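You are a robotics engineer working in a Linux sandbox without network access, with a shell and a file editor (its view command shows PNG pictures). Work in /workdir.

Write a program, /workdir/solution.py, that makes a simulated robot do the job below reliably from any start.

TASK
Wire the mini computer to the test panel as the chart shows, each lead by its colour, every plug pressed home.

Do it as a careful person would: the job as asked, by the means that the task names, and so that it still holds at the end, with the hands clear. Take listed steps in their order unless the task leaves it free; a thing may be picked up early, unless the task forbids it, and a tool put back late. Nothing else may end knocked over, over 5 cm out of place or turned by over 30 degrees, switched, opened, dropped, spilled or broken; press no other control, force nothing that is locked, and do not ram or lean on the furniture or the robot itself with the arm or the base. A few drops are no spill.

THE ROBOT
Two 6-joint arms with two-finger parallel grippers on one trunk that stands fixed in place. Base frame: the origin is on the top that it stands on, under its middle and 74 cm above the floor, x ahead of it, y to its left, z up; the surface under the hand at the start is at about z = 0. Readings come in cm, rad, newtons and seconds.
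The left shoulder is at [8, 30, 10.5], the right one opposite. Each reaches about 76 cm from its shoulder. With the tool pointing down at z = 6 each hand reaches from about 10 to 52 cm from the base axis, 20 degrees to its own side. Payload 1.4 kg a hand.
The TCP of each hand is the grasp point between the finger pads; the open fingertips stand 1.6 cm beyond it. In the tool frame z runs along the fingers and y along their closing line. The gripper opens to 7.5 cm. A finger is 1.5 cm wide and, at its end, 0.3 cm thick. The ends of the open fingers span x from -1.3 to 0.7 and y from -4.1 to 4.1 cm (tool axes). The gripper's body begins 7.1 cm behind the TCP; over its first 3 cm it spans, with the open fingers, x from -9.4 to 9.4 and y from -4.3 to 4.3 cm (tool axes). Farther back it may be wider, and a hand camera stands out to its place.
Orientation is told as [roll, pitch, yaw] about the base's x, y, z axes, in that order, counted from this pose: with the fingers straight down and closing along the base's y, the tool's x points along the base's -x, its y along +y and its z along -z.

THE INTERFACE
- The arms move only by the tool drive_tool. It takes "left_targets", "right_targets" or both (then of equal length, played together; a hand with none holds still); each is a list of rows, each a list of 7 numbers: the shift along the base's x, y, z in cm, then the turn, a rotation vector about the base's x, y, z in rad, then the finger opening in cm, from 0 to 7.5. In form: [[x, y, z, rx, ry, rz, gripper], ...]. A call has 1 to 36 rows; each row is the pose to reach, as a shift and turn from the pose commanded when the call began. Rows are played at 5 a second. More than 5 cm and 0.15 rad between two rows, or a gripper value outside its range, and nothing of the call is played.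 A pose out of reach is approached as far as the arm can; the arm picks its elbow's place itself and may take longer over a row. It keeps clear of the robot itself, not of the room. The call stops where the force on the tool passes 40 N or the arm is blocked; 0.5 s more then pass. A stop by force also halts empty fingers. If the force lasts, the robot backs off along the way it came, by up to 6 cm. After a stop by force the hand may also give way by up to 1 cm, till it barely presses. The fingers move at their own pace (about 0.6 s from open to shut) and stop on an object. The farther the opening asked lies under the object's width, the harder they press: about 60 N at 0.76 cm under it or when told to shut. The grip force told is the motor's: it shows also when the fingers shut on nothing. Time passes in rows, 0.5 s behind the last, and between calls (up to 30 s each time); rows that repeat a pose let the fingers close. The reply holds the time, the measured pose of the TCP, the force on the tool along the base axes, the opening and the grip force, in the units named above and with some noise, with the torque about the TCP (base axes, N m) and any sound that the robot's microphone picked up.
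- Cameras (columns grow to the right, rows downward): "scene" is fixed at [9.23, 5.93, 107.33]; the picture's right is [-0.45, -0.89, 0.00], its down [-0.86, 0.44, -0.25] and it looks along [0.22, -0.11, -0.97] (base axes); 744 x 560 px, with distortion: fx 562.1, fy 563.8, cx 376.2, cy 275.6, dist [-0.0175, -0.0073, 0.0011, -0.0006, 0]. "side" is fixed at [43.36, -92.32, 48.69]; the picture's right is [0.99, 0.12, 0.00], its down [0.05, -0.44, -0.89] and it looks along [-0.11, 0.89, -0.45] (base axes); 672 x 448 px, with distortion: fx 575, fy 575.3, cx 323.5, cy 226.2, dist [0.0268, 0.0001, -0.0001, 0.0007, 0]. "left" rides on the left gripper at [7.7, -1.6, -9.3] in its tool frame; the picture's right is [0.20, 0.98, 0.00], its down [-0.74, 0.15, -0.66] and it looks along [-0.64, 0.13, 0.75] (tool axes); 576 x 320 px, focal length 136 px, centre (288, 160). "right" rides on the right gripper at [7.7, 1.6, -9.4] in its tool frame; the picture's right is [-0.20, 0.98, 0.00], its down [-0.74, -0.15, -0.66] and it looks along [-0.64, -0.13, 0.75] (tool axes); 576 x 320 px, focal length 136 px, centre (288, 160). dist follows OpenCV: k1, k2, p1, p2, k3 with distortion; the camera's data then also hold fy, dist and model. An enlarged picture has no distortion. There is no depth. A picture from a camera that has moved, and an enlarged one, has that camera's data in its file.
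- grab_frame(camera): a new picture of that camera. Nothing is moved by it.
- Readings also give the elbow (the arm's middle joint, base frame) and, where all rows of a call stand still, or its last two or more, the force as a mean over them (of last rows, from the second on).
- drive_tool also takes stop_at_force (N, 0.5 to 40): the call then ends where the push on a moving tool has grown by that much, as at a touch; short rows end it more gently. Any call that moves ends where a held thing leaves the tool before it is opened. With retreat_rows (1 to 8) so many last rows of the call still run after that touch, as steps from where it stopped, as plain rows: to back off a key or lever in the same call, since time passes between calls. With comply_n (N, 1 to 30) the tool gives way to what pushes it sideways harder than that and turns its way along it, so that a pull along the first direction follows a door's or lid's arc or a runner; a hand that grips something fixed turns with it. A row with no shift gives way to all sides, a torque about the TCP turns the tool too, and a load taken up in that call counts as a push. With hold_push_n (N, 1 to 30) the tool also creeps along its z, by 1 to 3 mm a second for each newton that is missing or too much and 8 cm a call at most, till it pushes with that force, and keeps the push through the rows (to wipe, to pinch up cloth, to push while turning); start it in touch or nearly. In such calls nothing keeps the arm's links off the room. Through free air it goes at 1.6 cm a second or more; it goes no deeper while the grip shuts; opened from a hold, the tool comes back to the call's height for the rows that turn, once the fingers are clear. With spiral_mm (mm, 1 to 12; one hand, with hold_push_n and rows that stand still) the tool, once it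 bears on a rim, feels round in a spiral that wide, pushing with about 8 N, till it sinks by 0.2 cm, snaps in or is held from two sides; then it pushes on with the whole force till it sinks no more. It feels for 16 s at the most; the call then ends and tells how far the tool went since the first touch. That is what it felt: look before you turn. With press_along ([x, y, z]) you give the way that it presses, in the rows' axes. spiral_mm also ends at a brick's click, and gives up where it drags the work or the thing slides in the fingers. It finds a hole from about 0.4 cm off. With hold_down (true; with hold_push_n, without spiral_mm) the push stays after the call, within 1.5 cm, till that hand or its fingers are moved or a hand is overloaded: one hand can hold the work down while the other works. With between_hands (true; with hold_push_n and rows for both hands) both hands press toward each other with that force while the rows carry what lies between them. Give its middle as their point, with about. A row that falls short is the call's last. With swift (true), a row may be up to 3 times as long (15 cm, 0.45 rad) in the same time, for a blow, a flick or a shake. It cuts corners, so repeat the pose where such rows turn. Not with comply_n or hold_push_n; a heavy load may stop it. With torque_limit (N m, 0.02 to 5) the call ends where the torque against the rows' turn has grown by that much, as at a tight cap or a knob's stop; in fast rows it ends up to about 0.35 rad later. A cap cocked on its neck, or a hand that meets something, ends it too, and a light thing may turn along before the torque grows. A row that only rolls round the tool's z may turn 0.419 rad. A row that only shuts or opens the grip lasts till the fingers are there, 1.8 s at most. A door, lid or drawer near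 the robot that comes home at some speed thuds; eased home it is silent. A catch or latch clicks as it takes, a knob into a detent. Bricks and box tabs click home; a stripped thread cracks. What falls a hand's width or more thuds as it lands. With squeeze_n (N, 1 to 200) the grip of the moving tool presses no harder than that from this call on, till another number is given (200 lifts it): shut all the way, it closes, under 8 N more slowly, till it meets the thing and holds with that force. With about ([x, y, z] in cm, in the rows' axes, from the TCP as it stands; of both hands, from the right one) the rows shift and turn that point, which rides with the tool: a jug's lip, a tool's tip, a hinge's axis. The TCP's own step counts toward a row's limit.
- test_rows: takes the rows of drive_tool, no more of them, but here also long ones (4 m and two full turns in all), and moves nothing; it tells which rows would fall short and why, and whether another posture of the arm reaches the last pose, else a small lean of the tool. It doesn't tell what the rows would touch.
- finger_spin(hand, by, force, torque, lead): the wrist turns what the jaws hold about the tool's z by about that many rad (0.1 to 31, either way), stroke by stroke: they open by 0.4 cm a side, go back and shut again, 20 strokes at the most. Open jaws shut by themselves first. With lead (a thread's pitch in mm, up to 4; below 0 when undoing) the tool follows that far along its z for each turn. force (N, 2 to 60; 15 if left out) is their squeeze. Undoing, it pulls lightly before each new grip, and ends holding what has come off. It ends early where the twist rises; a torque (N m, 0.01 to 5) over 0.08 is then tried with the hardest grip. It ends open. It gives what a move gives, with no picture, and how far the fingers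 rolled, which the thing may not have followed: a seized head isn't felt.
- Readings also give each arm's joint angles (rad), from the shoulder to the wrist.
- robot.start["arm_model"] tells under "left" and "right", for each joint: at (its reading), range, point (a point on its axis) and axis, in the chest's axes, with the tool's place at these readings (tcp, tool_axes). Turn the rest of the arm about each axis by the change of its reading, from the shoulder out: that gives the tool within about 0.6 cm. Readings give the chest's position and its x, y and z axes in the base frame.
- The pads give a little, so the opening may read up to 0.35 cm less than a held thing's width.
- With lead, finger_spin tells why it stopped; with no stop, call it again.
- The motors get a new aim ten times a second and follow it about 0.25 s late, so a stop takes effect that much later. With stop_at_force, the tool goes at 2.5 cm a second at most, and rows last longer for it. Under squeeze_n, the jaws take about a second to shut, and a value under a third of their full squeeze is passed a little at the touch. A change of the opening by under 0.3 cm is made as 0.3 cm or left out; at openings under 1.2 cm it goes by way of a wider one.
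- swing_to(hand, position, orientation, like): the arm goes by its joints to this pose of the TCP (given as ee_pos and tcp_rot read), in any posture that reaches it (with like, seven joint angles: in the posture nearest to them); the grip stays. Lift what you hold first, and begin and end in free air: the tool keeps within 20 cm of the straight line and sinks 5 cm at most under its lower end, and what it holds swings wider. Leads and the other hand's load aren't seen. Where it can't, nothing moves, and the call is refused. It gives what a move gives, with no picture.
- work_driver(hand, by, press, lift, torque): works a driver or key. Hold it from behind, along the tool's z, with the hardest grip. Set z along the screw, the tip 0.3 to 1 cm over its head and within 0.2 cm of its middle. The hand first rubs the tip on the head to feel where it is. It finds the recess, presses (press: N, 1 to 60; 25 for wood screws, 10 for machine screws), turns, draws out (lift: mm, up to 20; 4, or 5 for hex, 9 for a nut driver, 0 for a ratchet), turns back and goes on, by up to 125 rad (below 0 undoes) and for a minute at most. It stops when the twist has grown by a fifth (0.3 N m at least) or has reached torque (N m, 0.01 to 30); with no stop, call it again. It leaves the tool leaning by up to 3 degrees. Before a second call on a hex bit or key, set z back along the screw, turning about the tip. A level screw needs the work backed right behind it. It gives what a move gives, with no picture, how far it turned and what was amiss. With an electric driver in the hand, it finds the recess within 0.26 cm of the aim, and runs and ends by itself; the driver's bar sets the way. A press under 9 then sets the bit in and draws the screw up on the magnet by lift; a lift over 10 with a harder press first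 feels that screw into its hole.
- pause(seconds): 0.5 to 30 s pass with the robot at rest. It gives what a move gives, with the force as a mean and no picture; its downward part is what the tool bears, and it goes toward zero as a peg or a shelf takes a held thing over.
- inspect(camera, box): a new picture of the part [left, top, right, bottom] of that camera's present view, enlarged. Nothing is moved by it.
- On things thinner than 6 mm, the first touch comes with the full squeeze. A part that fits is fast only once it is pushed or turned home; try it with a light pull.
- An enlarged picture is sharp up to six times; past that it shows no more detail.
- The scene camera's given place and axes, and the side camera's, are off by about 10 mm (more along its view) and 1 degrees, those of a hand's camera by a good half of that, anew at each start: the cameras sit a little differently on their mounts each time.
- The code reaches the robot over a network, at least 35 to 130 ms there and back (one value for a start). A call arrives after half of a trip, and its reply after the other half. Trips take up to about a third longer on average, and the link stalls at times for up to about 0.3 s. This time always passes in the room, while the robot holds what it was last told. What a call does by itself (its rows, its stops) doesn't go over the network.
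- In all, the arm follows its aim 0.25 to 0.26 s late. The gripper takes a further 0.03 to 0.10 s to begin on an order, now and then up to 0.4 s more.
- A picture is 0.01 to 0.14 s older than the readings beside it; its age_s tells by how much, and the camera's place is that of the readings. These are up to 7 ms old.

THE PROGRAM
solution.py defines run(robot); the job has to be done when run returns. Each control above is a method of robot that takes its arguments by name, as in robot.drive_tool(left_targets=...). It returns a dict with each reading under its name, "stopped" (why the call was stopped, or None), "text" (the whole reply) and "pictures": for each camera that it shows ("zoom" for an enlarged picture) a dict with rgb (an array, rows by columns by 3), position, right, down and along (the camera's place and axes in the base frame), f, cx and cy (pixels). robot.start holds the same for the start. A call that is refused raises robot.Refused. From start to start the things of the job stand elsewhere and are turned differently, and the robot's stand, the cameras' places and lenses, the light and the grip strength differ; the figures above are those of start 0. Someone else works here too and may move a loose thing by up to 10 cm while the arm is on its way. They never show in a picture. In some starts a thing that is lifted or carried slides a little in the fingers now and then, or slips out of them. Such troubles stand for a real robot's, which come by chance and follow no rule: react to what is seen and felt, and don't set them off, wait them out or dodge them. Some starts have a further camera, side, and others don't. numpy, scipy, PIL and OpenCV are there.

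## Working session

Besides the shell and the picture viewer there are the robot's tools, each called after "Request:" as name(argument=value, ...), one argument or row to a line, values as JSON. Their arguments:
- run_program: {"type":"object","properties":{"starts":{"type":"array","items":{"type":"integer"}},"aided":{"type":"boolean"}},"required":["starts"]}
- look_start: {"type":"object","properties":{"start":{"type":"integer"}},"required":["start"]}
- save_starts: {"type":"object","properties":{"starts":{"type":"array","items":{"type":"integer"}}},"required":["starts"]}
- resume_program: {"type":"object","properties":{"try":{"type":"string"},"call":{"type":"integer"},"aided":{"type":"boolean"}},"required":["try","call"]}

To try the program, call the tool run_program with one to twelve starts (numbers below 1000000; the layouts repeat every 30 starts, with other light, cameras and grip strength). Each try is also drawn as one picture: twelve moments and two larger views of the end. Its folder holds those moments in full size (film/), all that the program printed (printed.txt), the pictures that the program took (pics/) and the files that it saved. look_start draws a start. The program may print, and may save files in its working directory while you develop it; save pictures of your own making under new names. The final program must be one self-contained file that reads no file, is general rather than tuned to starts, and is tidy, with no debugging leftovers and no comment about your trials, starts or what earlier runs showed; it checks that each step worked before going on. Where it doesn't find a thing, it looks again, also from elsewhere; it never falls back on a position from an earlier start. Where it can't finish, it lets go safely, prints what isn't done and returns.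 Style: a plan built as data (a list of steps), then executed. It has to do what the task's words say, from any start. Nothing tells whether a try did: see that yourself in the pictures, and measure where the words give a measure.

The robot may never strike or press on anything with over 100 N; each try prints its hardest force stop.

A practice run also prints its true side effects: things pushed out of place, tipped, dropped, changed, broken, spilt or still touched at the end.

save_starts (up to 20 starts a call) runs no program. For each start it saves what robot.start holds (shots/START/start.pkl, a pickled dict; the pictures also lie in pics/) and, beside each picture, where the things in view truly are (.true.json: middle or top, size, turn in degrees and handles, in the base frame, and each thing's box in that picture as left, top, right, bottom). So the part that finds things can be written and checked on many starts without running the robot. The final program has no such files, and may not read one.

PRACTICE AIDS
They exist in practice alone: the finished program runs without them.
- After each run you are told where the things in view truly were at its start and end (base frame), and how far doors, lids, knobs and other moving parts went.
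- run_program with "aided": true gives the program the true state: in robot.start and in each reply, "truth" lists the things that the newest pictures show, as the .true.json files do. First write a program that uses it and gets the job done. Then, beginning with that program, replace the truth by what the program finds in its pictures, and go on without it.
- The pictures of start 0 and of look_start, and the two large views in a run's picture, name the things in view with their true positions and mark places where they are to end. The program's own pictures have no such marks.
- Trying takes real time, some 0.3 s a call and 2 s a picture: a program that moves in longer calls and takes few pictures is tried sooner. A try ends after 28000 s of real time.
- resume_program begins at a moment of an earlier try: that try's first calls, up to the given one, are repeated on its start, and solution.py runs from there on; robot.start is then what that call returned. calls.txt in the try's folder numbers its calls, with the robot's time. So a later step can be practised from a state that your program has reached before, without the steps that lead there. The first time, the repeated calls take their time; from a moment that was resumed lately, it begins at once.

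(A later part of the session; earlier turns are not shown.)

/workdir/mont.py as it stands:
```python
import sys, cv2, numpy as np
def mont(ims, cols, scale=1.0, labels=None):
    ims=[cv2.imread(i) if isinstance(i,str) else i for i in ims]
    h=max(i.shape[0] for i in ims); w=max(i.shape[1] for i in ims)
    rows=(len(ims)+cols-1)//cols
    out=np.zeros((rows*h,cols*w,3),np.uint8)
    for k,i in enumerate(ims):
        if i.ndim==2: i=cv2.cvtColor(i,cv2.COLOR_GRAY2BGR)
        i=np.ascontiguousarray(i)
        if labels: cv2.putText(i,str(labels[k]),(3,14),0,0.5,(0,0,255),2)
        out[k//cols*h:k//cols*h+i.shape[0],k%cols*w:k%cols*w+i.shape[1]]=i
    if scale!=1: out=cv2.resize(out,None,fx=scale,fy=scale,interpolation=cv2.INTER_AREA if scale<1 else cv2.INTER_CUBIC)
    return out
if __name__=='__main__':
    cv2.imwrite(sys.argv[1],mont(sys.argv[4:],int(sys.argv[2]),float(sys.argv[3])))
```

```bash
        self.colour, self.width, self.height, self.tip_length = colour, width, height, tip[0]
        signs = np.array([[i, j, k] for i in (-1, 1) for j in (-1, 1) for k in (-1, 1)], float)
        corner = unit(np.array([c for c in np.ndindex(5, 5, 5) if max(c) == 4 and sum(c) % 2 == 0], float))
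        body = ((np.array([BODY_LENGTH, width, height]) / 2 + .25 * (corner - 1)) * signs[:, None]).reshape(-1, 3)
        metal = np.r_[disc(0, tip[1] / 2), disc(tip[0], tip[1] / 2)] if round_tip else (signs + [1, 0, 0]) * tip / 2
        rear = -BODY_LENGTH - BOOT_LENGTH
        self.parts = [body - [BODY_LENGTH / 2, 0, 0], metal, np.r_[disc(-BODY_LENGTH, .42), disc(rear, .27)],
                      np.r_[disc(rear, .27), disc(rear - 1.5, .27)]]

    def likeness(self, view):
        """How much each pixel looks like this plug's body, and how little like the mat."""
        red, green, blue = np.log((cv2.GaussianBlur(view.rgb, (0, 0), .8) + 6) / view.mat).astype(np.float32).transpose(2, 0, 1)
        own = {'red': (red - green - .2) / .8,
               'green': (green - (red + blue) / 2 - .1) / .5,
               'yellow': np.minimum(((red + green) / 2 - blue - .6) / .8, (1. - red + green) / .3),
               'white': np.minimum.reduce([(red + .05) / .4, (red - blue) / .3, (1.25 - red + blue) / .3]),
               'black': np.minimum((-blue - .35) / .6, (.45 - np.maximum(red - green, green - (red + blue) / 2)) / .2)}
        return np.clip(own[self.colour], 0, 1), np.clip((red - blue) / .35, 0, 1)

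    def outline(self, view, pose, step):
        behind = inverse(pose)[0, 3] < 0
        columns = outline(view, self.parts, pose, step, [[2, 3] if behind else [1, 2], [0], [0, 3], []])
        return [column[columns[0] < 3] for column in columns]

    def fit(self, view, guess, prior, reaches):
        """The plug's pose in the camera, from its edges, and the share of the body's outline that agrees."""
        own, off_mat = self.likeness(view)
        middle = frame([-BODY_LENGTH / 2, 0, 0])
        pose, share = guess, 0.
        for reach in reaches:
            part, points, pixels, normals = self.outline(view, pose, 3)
            seen, found = pixels.copy(), np.zeros(len(pixels), bool)
            for like, chosen in ((own, part != 1), (off_mat, part == 1)):
                seen[chosen], found[chosen] = find_edges(view, like, pixels[chosen], normals[chosen], reach)
            if found.sum() < 10:
                return guess, 0.

            def moved(x):
                return guess @ middle @ twist(x) @ inverse(middle)

            x, misfit, _ = solve(lambda x: ((view.project(apply(moved(x), points[found])) - seen[found])
                                            * normals[found]).sum(1) / .7, prior)
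            pose = moved(x)
            share = ((np.abs(misfit) < 1.2) & (part[found] != 1)).sum() / max((part != 1).sum(), 1)
        self.note(view, pose, share)  #dev
        return pose, share

    def note(self, view, pose, share):  #dev
        NOTE('plug %s %.2f' % (self.colour, share), view, self.outline(view, pose, 3)[2])  #dev

    def match(self, top, own, place, yaws, heights):
        """The best match in an overhead view, of a plug lying near this place: score and pose."""
        cell = (top.pose[2, 3] - self.height / 2) / top.focal
        half = int(6.5 / cell)
        spot = np.round(top.project(apply(inverse(top.pose), [*place, self.height / 2]))).astype(int)
        blank = View(np.zeros((2 * half + 1, 2 * half + 1, 3)), top.focal, top.centre - spot + half, top.pose)
        slack = int(2.2 / cell)
        size = (2 * (half + slack) + 1,) * 2
        signed = np.pad((2 * own - 1) * (top.hidden < .5), 1).astype(np.float32)
        window = cv2.getRectSubPix(signed, size, tuple(spot + 1.))
        best = (-1., None)
        for z in heights:
            scale = (top.pose[2, 3] - z) / (top.pose[2, 3] - self.height / 2)
            centre = top.pose[:3, 3] + scale * (np.array([*place, self.height / 2]) - top.pose[:3, 3])
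            for yaw in yaws:
                pose = level(centre, yaw) @ frame([BODY_LENGTH / 2, 0, 0])
                masks = np.zeros((4, *blank.hidden.shape), np.uint8)
                for mask, points in zip(masks, self.parts):
                    corners = hull(blank, apply(inverse(top.pose) @ pose, points))[1]
                    cv2.fillConvexPoly(mask, np.round(corners * 8).astype(np.int32), 1, shift=3)
                solid = masks[0] | masks[2]
                away = cv2.distanceTransform(1 - solid, cv2.DIST_L2, 3) * cell
                free = cv2.distanceTransform(1 - (masks[1] | masks[3]), cv2.DIST_L2, 3) * cell
                rim = (away > 0) & (away < .5) & (free > .15)
                tail = masks[3] > solid
                kernel = .45 * solid / solid.sum() + .05 * tail / max(tail.sum(), 1) - .5 * rim / rim.sum()
                _, score, _, at = cv2.minMaxLoc(cv2.matchTemplate(window, kernel.astype(np.float32), cv2.TM_CCORR))
                if score > best[0]:
                    shift = (np.array(at) - slack) * [1, -1] * cell * scale
                    best = score, frame([*shift, 0]) @ pose
        return best

    def search(self, view, low, high):
        """Plugs of this colour lying within x, y = low..high, the likeliest first: score and pose."""
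        cell = .1
        top = view.overhead(low, high, self.height / 2, cell)
        own = self.likeness(top)[0] * (top.hidden < .5)
        blobs = cv2.GaussianBlur(own, (0, 0), .45 / cell) - cv2.GaussianBlur(own, (0, 0), 1.6 / cell)
        found = []
        for _ in range(6):
            _, strength, _, (column, row) = cv2.minMaxLoc(blobs)
            if strength < .2:
                break
            cv2.circle(blobs, (column, row), int(2.5 / cell), 0, -1)
            place = low[0] + column * cell, high[1] - row * cell
            score, pose = self.match(top, own, place, np.arange(24) * np.pi / 12, [self.height / 2])
            found.append(self.match(top, own, place, heading(pose) + np.array([-.12, 0, .12]),
                                    self.height / 2 + np.array([-1.5, 0, 1.5])))
        return sorted(found, key=lambda hit: -hit[0])

    def refind(self, view, pose):
        """The pose of the plug that lies near this pose, from a close view, and how well it fits."""
        place = apply(pose, [-BODY_LENGTH / 2, 0, 0])
        place = place + (place - view.pose[:3, 3]) * (place[2] - self.height / 2) / (view.pose[2, 3] - place[2])
        top = view.overhead(place[:2] - 9, place[:2] + 9, self.height / 2, .08)
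        score, pose = self.match(top, self.likeness(top)[0], place[:2], heading(pose) + np.arange(-3, 4) * .1,
                                 self.height / 2 + np.arange(-1.6, 2.5, .8))
        pose, share = self.fit(view, inverse(view.pose) @ pose, [1.5, 1.5, 1.5, .05, .05, .1], (8, 6, 4, 3, 2, 2))
        return view.pose @ pose, score, share


PLUGS = {plug.colour: plug for plug in (
    Plug('black', 1.15, 1.15, (.92, .55, .55), round_tip=True),
    Plug('green', 1.95, 1.1, (.9, 1.4, .45)),
    Plug('red', 1.6, 1., (1.1, 1.2, .45)),
    Plug('white', 1.6, 1., (1.1, 1.2, .45)),
    Plug('yellow', 1.45, 1.2, (1.2, 1.16, .8)))}
EOF
cat > d_face.py <<'EOF'


# ---------------------------------------------------------------- the two devices

# Left edge, right edge and advance of a capital, in 1/1409 of its height.
PLAIN = dict(A=(4, 1362, 1366), C=(104, 1381, 1479), D=(168, 1381, 1479), E=(168, 1278, 1366), H=(168, 1312, 1479),
             I=(189, 380, 569), K=(168, 1343, 1366), L=(168, 1071, 1139), N=(168, 1312, 1479), O=(97, 1495, 1593),
             P=(168, 1258, 1366), R=(168, 1384, 1479), S=(93, 1272, 1366), T=(46, 1204, 1251), U=(158, 1321, 1479),
             Y=(45, 1321, 1366))
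BOLD = dict(A=(51, 1425, 1479), B=(137, 1386, 1479), D=(137, 1393, 1479), E=(137, 1286, 1366), I=(137, 432, 569),
            L=(137, 1188, 1251), N=(137, 1341, 1479), O=(84, 1507, 1593), P=(137, 1296, 1366), R=(137, 1437, 1479),
            S=(59, 1286, 1366), U=(123, 1353, 1479), V=(14, 1352, 1366), W=(2, 1931, 1933))
KERNING = {'LY': -152, ' A': -76, 'T ': -37, 'P ': -37}
SOCKET_PITCH, FACE_TOP, CELL = 4., 3.3, .02


def typeset(word, bold):
    """Each letter of a centred word with its left and right edge, in letter heights."""
    x, letters = 0, []
    for i, letter in enumerate(word):
        left, right, advance = (BOLD if bold else PLAIN).get(letter, (0, 0, 569))
        if letter != ' ':
            letters.append((letter, np.array([x + left, x + right]) / 1409))
        x += advance + KERNING.get(word[i:i + 2], 0)
    middle = (letters[0][1][0] + letters[-1][1][1]) / 2
    return [(letter, edges - middle) for letter, edges in letters]


def glyph(letter, bold):
    image = np.zeros((200, 200), np.uint8)
    cv2.putText(image, letter, (30, 150), cv2.FONT_HERSHEY_SIMPLEX, 4, 255, 19 if bold else 12)
    x, y, width, height = cv2.boundingRect(image)
    return cv2.GaussianBlur(np.pad(image[y:y + height, x:x + width] / np.float32(255), 8), (0, 0), 1)


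class Face:
    """A device's front with its labelled sockets. Its frame lies amid the sockets, x inwards and z up."""

    def __init__(self, dark, half_width, bottom, label_rise, sockets):
        self.dark, self.half_width, self.bottom, self.sockets = dark, half_width, bottom, sockets
        self.sign = 1 if dark else -1
        self.places = {name: ((len(sockets) - 1) / 2 - i) * SOCKET_PITCH for i, name in enumerate(sockets)}
        self.corner = np.array([0, half_width + 1, FACE_TOP + .6])
        size = int((2 * half_width + 2) / CELL), int((FACE_TOP + bottom + 1.2) / CELL)
        self.ink, self.letters = np.zeros(size[::-1], np.float32), []
        for name, (tall, right, down, _, _) in sockets.items():
            for letter, edges in typeset(name, dark):
                shape = glyph(letter, dark)
                x0, x1 = (self.corner[1] - self.places[name] + right + edges * tall) / CELL
                y0, y1 = (self.corner[2] - label_rise + down + np.array([-.5, .5]) * tall) / CELL
                sx, sy = (x1 - x0) / (shape.shape[1] - 16), (y1 - y0) / (shape.shape[0] - 16)
                self.ink += cv2.warpAffine(shape, np.array([[sx, 0, x0 - 7.5 * sx], [0, sy, y0 - 7.5 * sy]]), size)
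                margin = .3 * tall / CELL
                self.letters.append((int(x0 - margin), int(y0 - .7 * margin), int(x1 + margin), int(y1 + .7 * margin)))

    def socket(self, name):
        return frame([0, self.places[name], 0])

    def point(self, column, row):
        return self.corner - np.array([0, column, row]) * CELL

    def flatten(self, view, pose, shrink, pad):
        """The face as seen squarely, and its hidden pixels."""
        cell = CELL * shrink
        homography = view.matrix @ np.c_[-pose[:3, 1:3] * cell, apply(pose, self.corner + [0, pad * cell, pad * cell])]
        return view.warp(homography, (self.ink.shape[1] // shrink + 2 * pad, self.ink.shape[0] // shrink + 2 * pad))

    def search(self, view, guess):
        """A rough pose in the camera, from the whole row of labels and sockets, and its score."""
        shrink, pad = 5, 110

        def band(image):
            return cv2.GaussianBlur(image, (0, 0), 1) - cv2.GaussianBlur(image, (0, 0), 4)

        pattern = cv2.GaussianBlur(self.ink * self.sign, (0, 0), 3)
        for name, (*_, width, height) in self.sockets.items():
            x, y = (self.corner[1] - self.places[name]) / CELL, self.corner[2] / CELL
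            across, up, down = (width / 2 - .1) / CELL, (height / 2 - .1) / CELL, height / 4 / CELL
            pattern[int(y - up):int(y + down), int(x - across):int(x + across)] = -.15 if self.dark else -1
        pattern = band(cv2.GaussianBlur(pattern, (0, 0), 3)[::shrink, ::shrink])[9:-16, 14:-14]
        sight = unit(guess[:3, :3].T @ guess[:3, 3]) * [1, 0, 1]

        def score(x):
            pose = guess @ twist(np.r_[sight * x[0], x[2], 0, x[1]])
            grey = np.log(self.flatten(view, pose, shrink, pad)[0].mean(2) + 40)
            scores = cv2.matchTemplate(np.clip(band(grey), -.3, .3), pattern, cv2.TM_CCOEFF_NORMED)
            _, value, _, (i, j) = cv2.minMaxLoc(scores)
            return value, pose @ frame(np.array([0, pad + 14 - i, pad + 9 - j]) * CELL * shrink)

        best = max((np.array([far, yaw, roll]) for far in np.arange(-7, 7.1, 1.) for yaw in (-.2, -.1, 0, .1, .2)
                    for roll in (-.06, 0, .06)), key=lambda x: score(x)[0])
        for size in (1, 1, .5, .5, .25):
            for step in np.diag([.5, .05, .03]) * size:
                best = max((best, best - step, best + step), key=lambda x: score(x)[0])
        return score(best)

    def read_letters(self, view, pose, reach):
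        """The middles of the letters that are found, on the face and in the picture."""
        pad = int(reach / CELL) + 1
        image, hidden = self.flatten(view, pose, 1, pad)
        grey = cv2.GaussianBlur(image.mean(2), (0, 0), 1.5) * self.sign
        ink = cv2.GaussianBlur(self.ink, (0, 0), 2.3)
        points, seen = [], []
        for x0, y0, x1, y1 in self.letters:
            if hidden[y0 + pad:y1 + pad, x0 + pad:x1 + pad].max() > .5:
                continue
            scores = cv2.matchTemplate(grey[y0:y1 + 2 * pad, x0:x1 + 2 * pad], ink[y0:y1, x0:x1], cv2.TM_CCOEFF_NORMED)
            _, value, _, (i, j) = cv2.minMaxLoc(scores)
            if value > .68 and min(i, j) > 0 and max(i, j) < 2 * pad:
                column, row = (x0 + x1) / 2, (y0 + y1) / 2
                points.append(self.point(column, row))
                seen.append(self.point(column + i - pad + peak(*scores[j, i - 1:i + 2]),
                                       row + j - pad + peak(*scores[j - 1:j + 2, i])))
        return np.reshape(points, (-1, 3)), view.project(apply(pose, np.reshape(seen, (-1, 3))))

    def read_edges(self, view, pose, reach):
        """Points on the sockets' frames and the case's lower edge: on the face, in the picture, and their normals."""
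        bright, unred = (0, .5, .5), (-1, 0, 0)
        rim, foot = (bright, unred) if self.dark else (unred, bright)
        marks = [((.1, y, -self.bottom), (0, 0, -1), foot) for y in np.arange(2 - self.half_width, self.half_width - 1.9, .6)]
        for name, (*_, width, height) in self.sockets.items():
            for along in (-.3, 0, .3):
                for side in (-1, 1):
                    marks.append(((0, self.places[name] + side * width / 2, along * height), (0, side, 0), rim))
                    if side > 0 or not self.dark:
                        marks.append(((0, self.places[name] + along * width, side * height / 2), (0, 0, side), rim))
        points, normals, tints = (np.array(column, float) for column in zip(*marks))
        along, steps, i = np.cross(normals, [1, 0, 0]), np.arange(-reach - .04, reach + .041, .01), np.arange(len(points))
        grid = view.project(apply(pose, points[:, None, None] + steps[:, None, None] * normals[:, None, None]
                                  + np.linspace(-.1, .1, 7)[:, None] * along[:, None, None]))
        colour = sample(view.rgb, grid.reshape(len(points), -1, 2)).reshape(len(points), -1, 7, 3).mean(2)
        profile = (colour * tints[:, None]).sum(2)
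        slope = profile[:, :-4] - profile[:, 4:]
        j = slope[:, 2:-2].argmax(1) + 2
        found = (j > 2) & (j < slope.shape[1] - 3) & (slope[i, j] > 3) & view.clear(grid[:, len(steps) // 2, 3])
        edge = points + (steps[j + 2] + .01 * peak(slope[i, j - 1], slope[i, j], slope[i, j + 1]))[:, None] * normals
        seen = view.project(apply(pose, edge))
        way = unit(view.project(apply(pose, edge + .1 * along)) - seen)
        return points[found], seen[found], (way[:, ::-1] * [1, -1])[found]

    def fit(self, view, guess):
        """The face's pose in the camera and the number of letters that agree with it."""
        pose, count = guess, 0
        for reach in (.35, .15, .1):
            letters, seen = self.read_letters(view, pose, reach)
            if len(letters) < 4:
                return guess, 0
            points, edges, normals = (column[:0 if reach > .2 else None] for column in self.read_edges(view, pose, .8 * reach))
            scale = view.focal / np.mean(apply(pose, letters)[:, 2])

            def residual(x):
                moved = guess @ twist(x)
                return np.r_[(view.project(apply(moved, letters)) - seen).ravel() / .012,
                             ((view.project(apply(moved, points)) - edges) * normals).sum(1) / .02] / scale

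            x, misfit, _ = solve(residual, [1.5, 1.5, 1.5, .1, .03, .1])
            pose = guess @ twist(x)
            count = (np.abs(misfit[:seen.size]).reshape(-1, 2).max(1) < 3.5).sum()
        NOTE('face %d/%d' % (count, len(letters)), view, np.r_[seen, edges, view.project(apply(pose, [[0, y, 0] for y in self.places.values()]))])  #dev
        return pose, count

    def refit(self, view, guess):
        """As fit, from a guess that may be out by a centimetre."""
        shrink, pad = 3, 25
        pattern = cv2.GaussianBlur(self.ink * self.sign, (0, 0), 3)[::shrink, ::shrink]
        pattern = pattern - cv2.GaussianBlur(pattern, (0, 0), 5)
        sight = unit(guess[:3, :3].T @ (guess[:3, 3] + guess[:3, 1] * inverse(guess)[1, 3]))
        best = (-np.inf, guess)
        for far in np.arange(-1.5, 1.6, .5):
            pose = guess @ frame(sight * far)
            image, hidden = self.flatten(view, pose, shrink, pad)
            grey = cv2.GaussianBlur(np.log(image.mean(2) + 40), (0, 0), .8)
            shown = cv2.dilate(hidden, np.ones((9, 9), np.uint8)) < .5
            grey = np.clip(grey - cv2.GaussianBlur(grey, (0, 0), 5), -.3, .3) * shown
            _, value, _, (i, j) = cv2.minMaxLoc(cv2.matchTemplate(grey, pattern[:-1, :-1], cv2.TM_CCORR))
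            if value > best[0]:
                best = value, pose @ frame(np.array([0, pad - i, pad - j]) * CELL * shrink)
        return self.fit(view, best[1])


# For each socket: its label's height, offset to the right and downwards, and its frame's width and height.
COMPUTER = Face(True, 10.6, 2.16, 1.879, {
    'POWER': (.587, .004, -.003, 1.028, 1.), 'VIDEO': (.715, -.026, -.005, 1.887, .9),
    'USB A': (.723, .006, .001, 1.689, .9), 'USB B': (.71, -.002, -.001, 1.689, .9),
    'LAN': (.906, -.011, .009, 1.647, 1.26)})
PANEL = Face(False, 12.6, 2.13, 1.92, {
    'SUPPLY': (.572, -.015, .015, .99, 1.), 'SCREEN': (.531, -.028, .005, 1.856, .905),
    'KEYS': (.838, .024, -.003, 1.66, .91), 'DISK': (.882, .002, -.008, 1.66, .91),
    'TEST NET': (.461, -.008, -.003, 1.61, 1.26), 'SHOP NET': (.433, -.012, -.005, 1.61, 1.26)})
EOF
cat > e_arm.py <<'EOF'


# ---------------------------------------------------------------- the arms

JOINTS = [0, 1, 3, 4, 5, 6]
STIFFNESS = np.array([80, 80, 80, 10.5, 10.5, 10.5])       # N m / rad
FRICTION = np.array([9, 20, -20, 16, 14, 13]) * 1e-3      # how far a joint may stick; the signs set the dither's shape


class Chain:
    """An arm's kinematics."""

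    def __init__(self, start, name):
        model, chest = start['arm_model'][name], np.array(start['chest position'])
        self.home = np.array(model['at'])[JOINTS]
        self.low, self.high = np.array(model['range'])[JOINTS].T
        self.points = np.array(model['point'])[JOINTS] + chest
        self.axes = unit(np.array(model['axis'])[JOINTS])
        self.crosses = [np.cross(np.eye(3), axis) for axis in self.axes]
        self.tool = frame(model['tcp'] + chest, squared_up(model['tool_axes']))

    def forward(self, joints):
        """The tool's pose and its Jacobian."""
        link, points, axes = np.eye(4), [], []
        for point, axis, cross, angle in zip(self.points, self.axes, self.crosses, joints - self.home):
            points.append(apply(link, point))
            axes.append(link[:3, :3] @ axis)
            spin = np.eye(3) + np.sin(angle) * cross + (1 - np.cos(angle)) * cross @ cross
            link = link @ frame(point - spin @ point, spin)
        pose = link @ self.tool
        return pose, np.vstack([np.cross(axes, pose[:3, 3] - points).T, np.transpose(axes)])

    def backward(self, goal, joints, slack=0.):
        """The joint angles nearest to the goal, within their ranges widened by slack, and what is missed."""
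        weights = np.array([1, 1, 1, 20, 20, 20.])
        for _ in range(40):
            pose, jacobian = self.forward(joints)
            error = difference(goal, pose) * weights
            if np.linalg.norm(error) < 1e-3:
                break
            jacobian = jacobian * weights[:, None]
            step = np.linalg.solve(jacobian.T @ jacobian + .05 * np.eye(6), jacobian.T @ error)
            joints = np.clip(joints + step * min(1, .4 / np.abs(step).max()), self.low - slack, self.high + slack)
        return joints, np.linalg.norm(error)

    def posture(self, goal):
        """The joint angles for this pose with the elbow up, and what is missed."""
        wrist = apply(goal, [0, 0, -16.5]) - self.points[0]
        return self.backward(goal, np.array([np.arctan2(wrist[1], wrist[0]) * self.axes[0, 2], .44, 1.33, 1.2, 1.56, 0]))

    def reaches(self, goal, margin=.07):
        joints, missed = self.posture(goal)
        return missed < .05 and np.minimum(joints - self.low, self.high - joints).min() > margin


class Arm:
    """One arm with its gripper and camera."""

    def __init__(self, robot, name):
        self.robot, self.name, self.side = robot, name, 1 if name == 'left' else -1
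        self.chain = Chain(robot.start, name)
        self.take(robot.start)
        self.aim, self.opening, self.mat = self.pose, 7.5, None
        picture = robot.start['pictures'][name]
        camera = frame(picture['position'], squared_up([picture['right'], picture['down'], picture['along']]))
        self.in_camera = inverse(camera) @ self.pose
        self.focal, self.size = picture['f'], np.array(np.shape(picture['rgb'])[1::-1])

    def take(self, reply):
        self.reply = reply
        self.pose = frame(reply[self.name + '_ee_pos'], tool_axes(*reply[self.name + '_tcp_rot']))
        self.joints = self.chain.backward(self.pose, np.array(reply[self.name + '_joint angles'])[JOINTS], .2)[0]
        self.gap = reply[self.name + '_finger_gap']

    def play(self, path, **options):
        """Follows a list of joint angles, one to a row; tells whether nothing stopped it."""
        for first in range(0, len(path), 36):
            poses = [self.chain.forward(joints)[0] for joints in path[first:first + 36]]
            rows = [[*map(float, difference(pose, self.aim)), float(self.opening)] for pose in poses]
            self.take(self.robot.drive_tool(**{self.name + '_targets': rows}, **options))
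            self.aim = poses[-1]
            LOG('  play', self.name, len(rows), 't', self.reply['t'], 'at', self.pose[:3, 3], 'err', difference(self.pose, self.aim) * [1, 1, 1, 57, 57, 57], 'F', self.reply[self.name + '_force'], 'gap', self.gap, self.reply['stopped'] or '')  #dev
            if self.reply['stopped']:
                LOG(self.reply['text'])  #dev
                self.aim = self.pose
                return False
        return True

    def aimed_joints(self):
        return self.chain.backward(self.aim, self.joints, .2)[0]

    def line(self, start, end, step=3.):
        """Joint angles from start to end, in steps that are short enough for a row."""
        poses = [self.chain.forward(start + (end - start) * share)[0] for share in np.linspace(0, 1, 6)]
        moves = np.array([difference(b, a) for a, b in zip(poses, poses[1:])])
        count = 5 * max(np.linalg.norm(moves[:, :3], axis=1).max() / step, np.linalg.norm(moves[:, 3:], axis=1).max() / .12)
        return list(np.linspace(start, end, int(count) + 2)[1:])

    def go(self, *goals, step=3., settle=False, **options):
        """Goes through the poses; with settle, shakes the joints out of their friction at the last."""
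        path = [self.aimed_joints()]
        for goal in goals:
            path += self.line(path[-1], self.chain.posture(goal)[0], step)
        end = path[-1]
        if settle:
            path += [end + FRICTION * (2.3 - k / 8) * (-1) ** k for k in range(13)]
        return self.play(path[1:] + [end], **options)

    def grip(self, opening, **options):
        self.opening = opening
        return self.play([self.aimed_joints()] * 4, **options)

    def look(self, target=None, zoom=1., fingers=True):
        """A picture round this point of the base frame; the fingers are marked as hidden."""
        camera = self.pose @ inverse(self.in_camera)
        if target is None:
            picture = self.robot.grab_frame(camera=self.name)['pictures'][self.name]
        else:
            point, half = apply(inverse(camera), target), self.size / 2 / zoom
            middle = np.clip(self.focal * point[:2] / max(point[2], .1) + self.size / 2, half, self.size - half)
            box = [int(round(edge)) for edge in (*(middle - half), *(middle + half))]
            picture = self.robot.inspect(camera=self.name, box=box)['pictures']['zoom']
        view = View(picture['rgb'], picture['f'], [picture['cx'] - .5, picture['cy'] - .5], camera, self.mat)
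        if fingers:
            view.hide([apply(self.in_camera, points) for points in finger_parts(self.gap) + [PALM]], 3)
        KEEP(self, view)  #dev
        return view
EOF
cat > /workdir/build.py <<'EOF'
import glob,sys,re
src=''.join(open(f).read() for f in sorted(glob.glob('/workdir/src/*.py')))
open('/workdir/core.py','w').write(src.replace('import cv2\n','import cv2\nfrom devlog import LOG, NOTE, KEEP, TRUTH  #dev\n',1))
final=''.join(l for l in src.splitlines(True) if not l.rstrip().endswith('#dev'))
final=re.sub(r'\n\n\n(?=    )','\n\n',final); final=re.sub(r'\n{4,}','\n\n\n',final)
open('/workdir/final.py','w').write(final)
EOF
cat > /workdir/devlog.py <<'EOF'
import numpy as np, cv2, os, pickle, time
np.set_printoptions(precision=2,suppress=True,linewidth=220)
S=dict(n=0,k=0,on=False,out=None,notes=[])
def begin():
    S.update(on=True,out=open('out.txt','w'),n=0,k=0); os.makedirs('notes',exist_ok=True); os.makedirs('keep',exist_ok=True)
def LOG(*a):
    if S['out']: print(*[round(float(x),3) if isinstance(x,(float,np.floating)) else x for x in a],file=S['out'],flush=True)
def NOTE(tag,view,px):
    im=view.rgb[...,::-1].clip(0,255).astype(np.uint8).copy()
    for p in px:
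        if 0<=p[0]<view.width-1 and 0<=p[1]<view.height-1: im[int(round(p[1])),int(round(p[0]))]=(255,0,255)
    cv2.putText(im,'%d %s'%(S['n'],tag),(3,14),0,.5,(0,255,255),1)
    if S['on']: cv2.imwrite('notes/%03d.jpg'%S['n'],im,[1,92]); LOG('  note',S['n'],tag,'keep',S['k']-1)
    else: S['notes'].append(im)
    S['n']+=1
def KEEP(arm,view):
    if not S['on']: return
    r={k:v for k,v in arm.reply.items() if k not in('pictures','arm_model')}
    pickle.dump(dict(jpg=cv2.imencode('.png',view.rgb.astype(np.uint8))[1],focal=view.focal,centre=view.centre,pose=view.pose,mat=view.mat,hidden=cv2.imencode('.png',view.hidden.astype(np.uint8))[1],name=arm.name,in_camera=arm.in_camera,tool=arm.pose,gap=arm.gap,reply=r),open('keep/%03d.pkl'%S['k'],'wb')); S['k']+=1
def TRUTH(arm,colour=None): return [t for t in arm.reply.get('truth',[]) if 'plug' in t['name'] and (colour is None or colour in t['name'])]
def load(run,k):
    import core,glob
    d=pickle.load(open(glob.glob(f'/workdir/runs/{run}*')[0]+'/keep/%03d.pkl'%k,'rb'))
    v=core.View(cv2.imdecode(d['jpg'],1),d['focal'],d['centre'],d['pose'],d['mat']); v.hidden=cv2.imdecode(d['hidden'],0).astype(np.float32); v.d=d
    return v
EOF
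cd /workdir; python3 build.py; cat > solution.py <<'EOF'
import sys; sys.path.insert(0,'/workdir')
import devlog,time
from core import *
def run(robot):
    devlog.begin()
    for name,face in(('left',COMPUTER),('right',PANEL)):
        a=Arm(robot,name); s=a.side
        a.go(frame([30,s*30,13],tool_axes(0,0,0)),frame([24,s*22,11],tool_axes(0,.29,-s*1.3)))
        shots=[]
        for g,z in((7.5,2.7),(2.,6)):
            a.grip(g); v=a.look(apply(a.pose,[0,0,-.3]),z,False)
            if a.mat is None: a.mat=mat_colour(v)
            v.mat=a.mat; shots.append((v,a.gap))
        t=time.time(); T,sh=fit_fingers(shots,a.in_camera); LOG('fing',untwist(T@inverse(a.in_camera)),sh,time.time()-t,a.mat); a.in_camera=T
        for v,g in shots: NOTE('fing',v,outline(v,finger_parts(g),T,3)[2])
        a.opening=7.5
        y=16 if s>0 else -29
        a.go(frame([33,y,18],tool_axes(0,-.45,0)))
        G=frame([41,y,4.3]); v=a.look(G[:3,3],2.); t=time.time()
        sc,T=face.search(v,inverse(v.pose)@G); T,n=face.fit(v,T); LOG('face',sc,n,untwist(v.pose@T),time.time()-t)
        y=26 if s>0 else -34
        for P,pit in(([33,y,14],0),([23,y,13],0.05)):
            a.go(frame(P,tool_axes(0,pit,0))); v=a.look([P[0]-1,y,0],1.7); NOTE('survey',v,[])
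            for c,p in PLUGS.items():
                t=time.time(); hits=p.search(v,[6,y-24],[48,y+24])
                LOG(c,[(round(float(h[0]),2),apply(h[1],[-1.55,0,0]).round(1).tolist(),int(np.degrees(heading(h[1])))) for h in hits[:3]],time.time()-t)
EOF
```

```text
(no output)
```

Request:
run_program(
  starts=[0,6],
)

```text
start 0: the program ran to its end; ended at 39 s after 22 calls; force stops 0; side effects: none; picture: runs/011_start0/film.png
truly, at the start (base frame, cm): black test lead middle [31.4, -11.6, 0.3]; black lead plug middle [27.5, 20.1, 0.6], turned 0.0 degrees; black lead plug middle [35.6, -43.4, 0.6], turned -173.0 degrees; green test lead middle [29.7, -3.6, 0.3]; green lead plug middle [33.8, 28.4, 0.6], turned -5.0 degrees; green lead plug middle [26.5, -35.6, 0.6], turned 174.0 degrees; red test lead middle [16.7, -7.5, 0.2]; red lead plug middle [14.5, 24.8, 0.5], turned 4.0 degrees; red lead plug middle [19.0, -39.9, 0.5], turned -176.0 degrees; white test lead middle [33.6, -1.3, 0.3]; white lead plug middle [29.3, 30.7, 0.5], turned 3.0 degrees; white lead plug middle [37.9, -33.3, 0.5], turned -172.0 degrees; yellow test lead middle [22.2, -9.9, 0.3]; yellow lead plug middle [21.7, 22.6, 0.6], turned 1.0 degrees; yellow lead plug middle [22.7, -42.4, 0.6], turned -179.0 degrees; spacer middle [20.8, -52.3, 1.7], turned -90.0 degrees
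truly, at the end (base frame, cm): black test lead middle [31.4, -11.6, 0.3]; black lead plug middle [27.5, 20.1, 0.6], turned 0.0 degrees; black lead plug middle [35.6, -43.4, 0.6], turned -173.0 degrees; green test lead middle [29.7, -3.6, 0.3]; green lead plug middle [33.8, 28.4, 0.6], turned -5.0 degrees; green lead plug middle [26.5, -35.6, 0.6], turned 174.0 degrees; red test lead middle [16.7, -7.5, 0.2]; red lead plug middle [14.5, 24.8, 0.5], turned 4.0 degrees; red lead plug middle [19.0, -39.9, 0.5], turned -176.0 degrees; white test lead middle [33.6, -1.3, 0.3]; white lead plug middle [29.3, 30.7, 0.5], turned 3.0 degrees; white lead plug middle [37.9, -33.3, 0.5], turned -172.0 degrees; yellow test lead middle [22.2, -9.9, 0.3]; yellow lead plug middle [21.7, 22.6, 0.6], turned 1.0 degrees; yellow lead plug middle [22.7, -42.4, 0.6], turned -179.0 degrees; thumb nut middle [25.2, -52.3, 1.6], turned 180.0 degrees

start 6: the program ran to its end; ended at 39 s after 22 calls; force stops 0; side effects: none; picture: runs/011_start6/film.png
truly, at the start (base frame, cm): black test lead middle [25.3, 0.7, 0.3]; black lead plug middle [20.3, 32.3, 0.6], turned 14.0 degrees; black lead plug middle [26.6, -31.4, 0.6], turned -178.0 degrees; green test lead middle [38.9, 1.8, 0.3]; green lead plug middle [40.6, 34.1, 0.6], turned -3.0 degrees; green lead plug middle [37.3, -30.5, 0.6], turned 177.0 degrees; red test lead middle [23.2, 6.8, 0.2]; red lead plug middle [27.8, 38.8, 0.5], turned -7.0 degrees; red lead plug middle [18.7, -25.4, 0.5], turned 172.0 degrees; white test lead middle [31.2, -10.2, 0.2]; white lead plug middle [36.1, 21.9, 0.5], turned -9.0 degrees; white lead plug middle [26.2, -42.3, 0.5], turned 169.0 degrees; yellow test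 lead middle [14.7, -13.5, 0.3]; yellow lead plug middle [14.2, 19.0, 0.6], turned 1.0 degrees; yellow lead plug middle [15.2, -46.0, 0.6], turned -179.0 degrees; thumb nut middle [25.2, -52.3, 1.6], turned 180.0 degrees
truly, at the end (base frame, cm): black test lead middle [25.3, 0.7, 0.3]; black lead plug middle [20.3, 32.3, 0.6], turned 14.0 degrees; black lead plug middle [26.6, -31.4, 0.6], turned -178.0 degrees; green test lead middle [38.9, 1.8, 0.3]; green lead plug middle [40.6, 34.1, 0.6], turned -3.0 degrees; green lead plug middle [37.3, -30.5, 0.6], turned 177.0 degrees; red test lead middle [23.2, 6.8, 0.2]; red lead plug middle [27.8, 38.8, 0.5], turned -7.0 degrees; red lead plug middle [18.7, -25.4, 0.5], turned 172.0 degrees; white test lead middle [31.2, -10.2, 0.2]; white lead plug middle [36.1, 21.9, 0.5], turned -9.0 degrees; white lead plug middle [26.2, -42.3, 0.5], turned 169.0 degrees; yellow test lead middle [14.7, -13.5, 0.3]; yellow lead plug middle [14.2, 19.0, 0.6], turned 1.0 degrees; yellow lead plug middle [15.2, -46.0, 0.6], turned -179.0 degrees; thumb nut middle [25.2, -52.3, 1.6], turned 180.0 degrees
```

```bash
cd /workdir; grep -v play runs/011_start0/out.txt | grep -v note; grep -v play runs/011_start6/out.txt | grep -E 'fing |face '; python3 mont.py v/a.png 3 0.9 runs/011_start0/notes/* runs/011_start6/notes/00[2349].jpg runs/011_start6/notes/00[78].jpg
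```

```text
fing [-0.19  0.11 -0.5   0.01  0.    0.  ] 0.832 0.242 [116.04 141.09 151.62]
face 0.793 21 [40.82 15.82  4.28  0.02 -0.01  0.01] 2.64
black [(0.69, [27.4, 20.8, 2.1], 83), (0.47, [45.5, 22.6, -0.9], -98), (0.43, [43.5, 15.4, -0.9], 83)] 0.363
green [(0.78, [33.5, 28.8, 0.6], 83), (0.78, [34.2, 29.1, -0.9], 83), (0.17, [31.7, 13.7, -0.9], -105)] 0.188
red [] 0.016
white [(0.9, [29.3, 31.4, -1.0], 89), (0.9, [29.3, 31.4, -1.0], 89), (0.39, [47.0, 5.7, -1.0], -83)] 0.363
yellow [] 0.015
black [(0.69, [27.8, 20.3, -0.9], 89), (0.45, [44.0, 3.4, -0.9], -83), (0.42, [38.1, 51.0, -0.9], 0)] 0.408
green [(0.76, [34.4, 29.0, -0.9], 83), (0.76, [34.4, 29.0, -0.9], 83), (0.52, [21.8, 22.8, -0.9], 89)] 0.228
red [(0.84, [14.1, 25.1, 0.5], 96), (0.84, [14.1, 25.1, 0.5], 96), (0.4, [14.5, 20.3, -1.0], -81)] 0.313
white [(0.92, [28.9, 30.9, 0.5], 89), (0.92, [28.9, 31.0, 0.5], 89), (0.41, [30.1, 15.6, -1.0], 105)] 0.429
yellow [(0.8, [21.7, 22.8, -0.9], 89), (0.79, [21.7, 22.7, -0.9], 89)] 0.17
fing [-0.66  0.06 -0.86  0.   -0.01  0.01] 0.883 0.241 [131.81 145.84 152.49]
face 0.864 33 [ 40.85 -29.34   4.68   0.05  -0.02  -0.  ] 2.506
black [(0.74, [34.9, -41.7, 2.1], -83), (0.74, [34.9, -41.6, 2.1], -83), (0.44, [35.5, -36.6, -0.9], -81)] 0.397
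green [(0.74, [26.9, -35.0, -0.9], -96), (0.74, [26.9, -35.0, -0.9], -96), (0.42, [22.8, -41.7, -0.9], -90)] 0.451
red [] 0.019
white [(0.75, [39.1, -32.7, -1.0], -83), (0.52, [20.6, -50.6, -1.0], -173), (0.51, [44.9, -21.8, -1.0], -90)] 0.407
yellow [(0.8, [22.7, -41.7, -0.9], -90), (0.79, [22.7, -41.7, -0.9], -90), (0.26, [22.0, -32.8, -0.9], 105)] 0.25
black [(0.78, [36.7, -43.6, -0.9], -83), (0.77, [36.7, -43.6, -0.9], -83), (0.5, [39.1, -31.7, 2.1], 75)] 0.465
green [(0.75, [27.4, -35.2, -0.9], -98), (0.75, [27.4, -35.2, -0.9], -98), (0.48, [23.1, -42.1, -0.9], -90)] 0.403
red [(0.85, [19.2, -39.3, -1.0], -90), (0.85, [19.2, -39.4, -1.0], -90), (0.39, [18.7, -34.5, -1.0], 96)] 0.399
white [(0.58, [39.9, -33.0, -1.0], -83), (0.55, [25.6, -51.2, -1.0], 180), (0.37, [25.7, -55.7, -1.0], 165)] 0.384
yellow [(0.76, [23.1, -42.1, -0.9], -90), (0.75, [23.1, -42.0, -0.9], -90), (0.39, [21.0, -57.2, -0.9], -90)] 0.267
fing [ 0.48 -0.23 -1.25 -0.   -0.01 -0.01] 0.771 0.191 [103.89 132.67 152.63]
  note 0 fing keep 1
  note 1 fing keep 1
  note 2 face 21/21 keep 2
face 0.787 21 [40.33 15.73  3.94  0.    0.02  0.01] 2.563
fing [ 0.48 -0.65 -1.34  0.   -0.01  0.  ] 0.785 0.2 [108.12 132.72 147.87]
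  note 5 fing keep 6
  note 6 fing keep 6
  note 7 face 34/34 keep 7
face 0.836 34 [ 40.52 -29.57   4.25   0.04  -0.01  -0.02] 2.751
```

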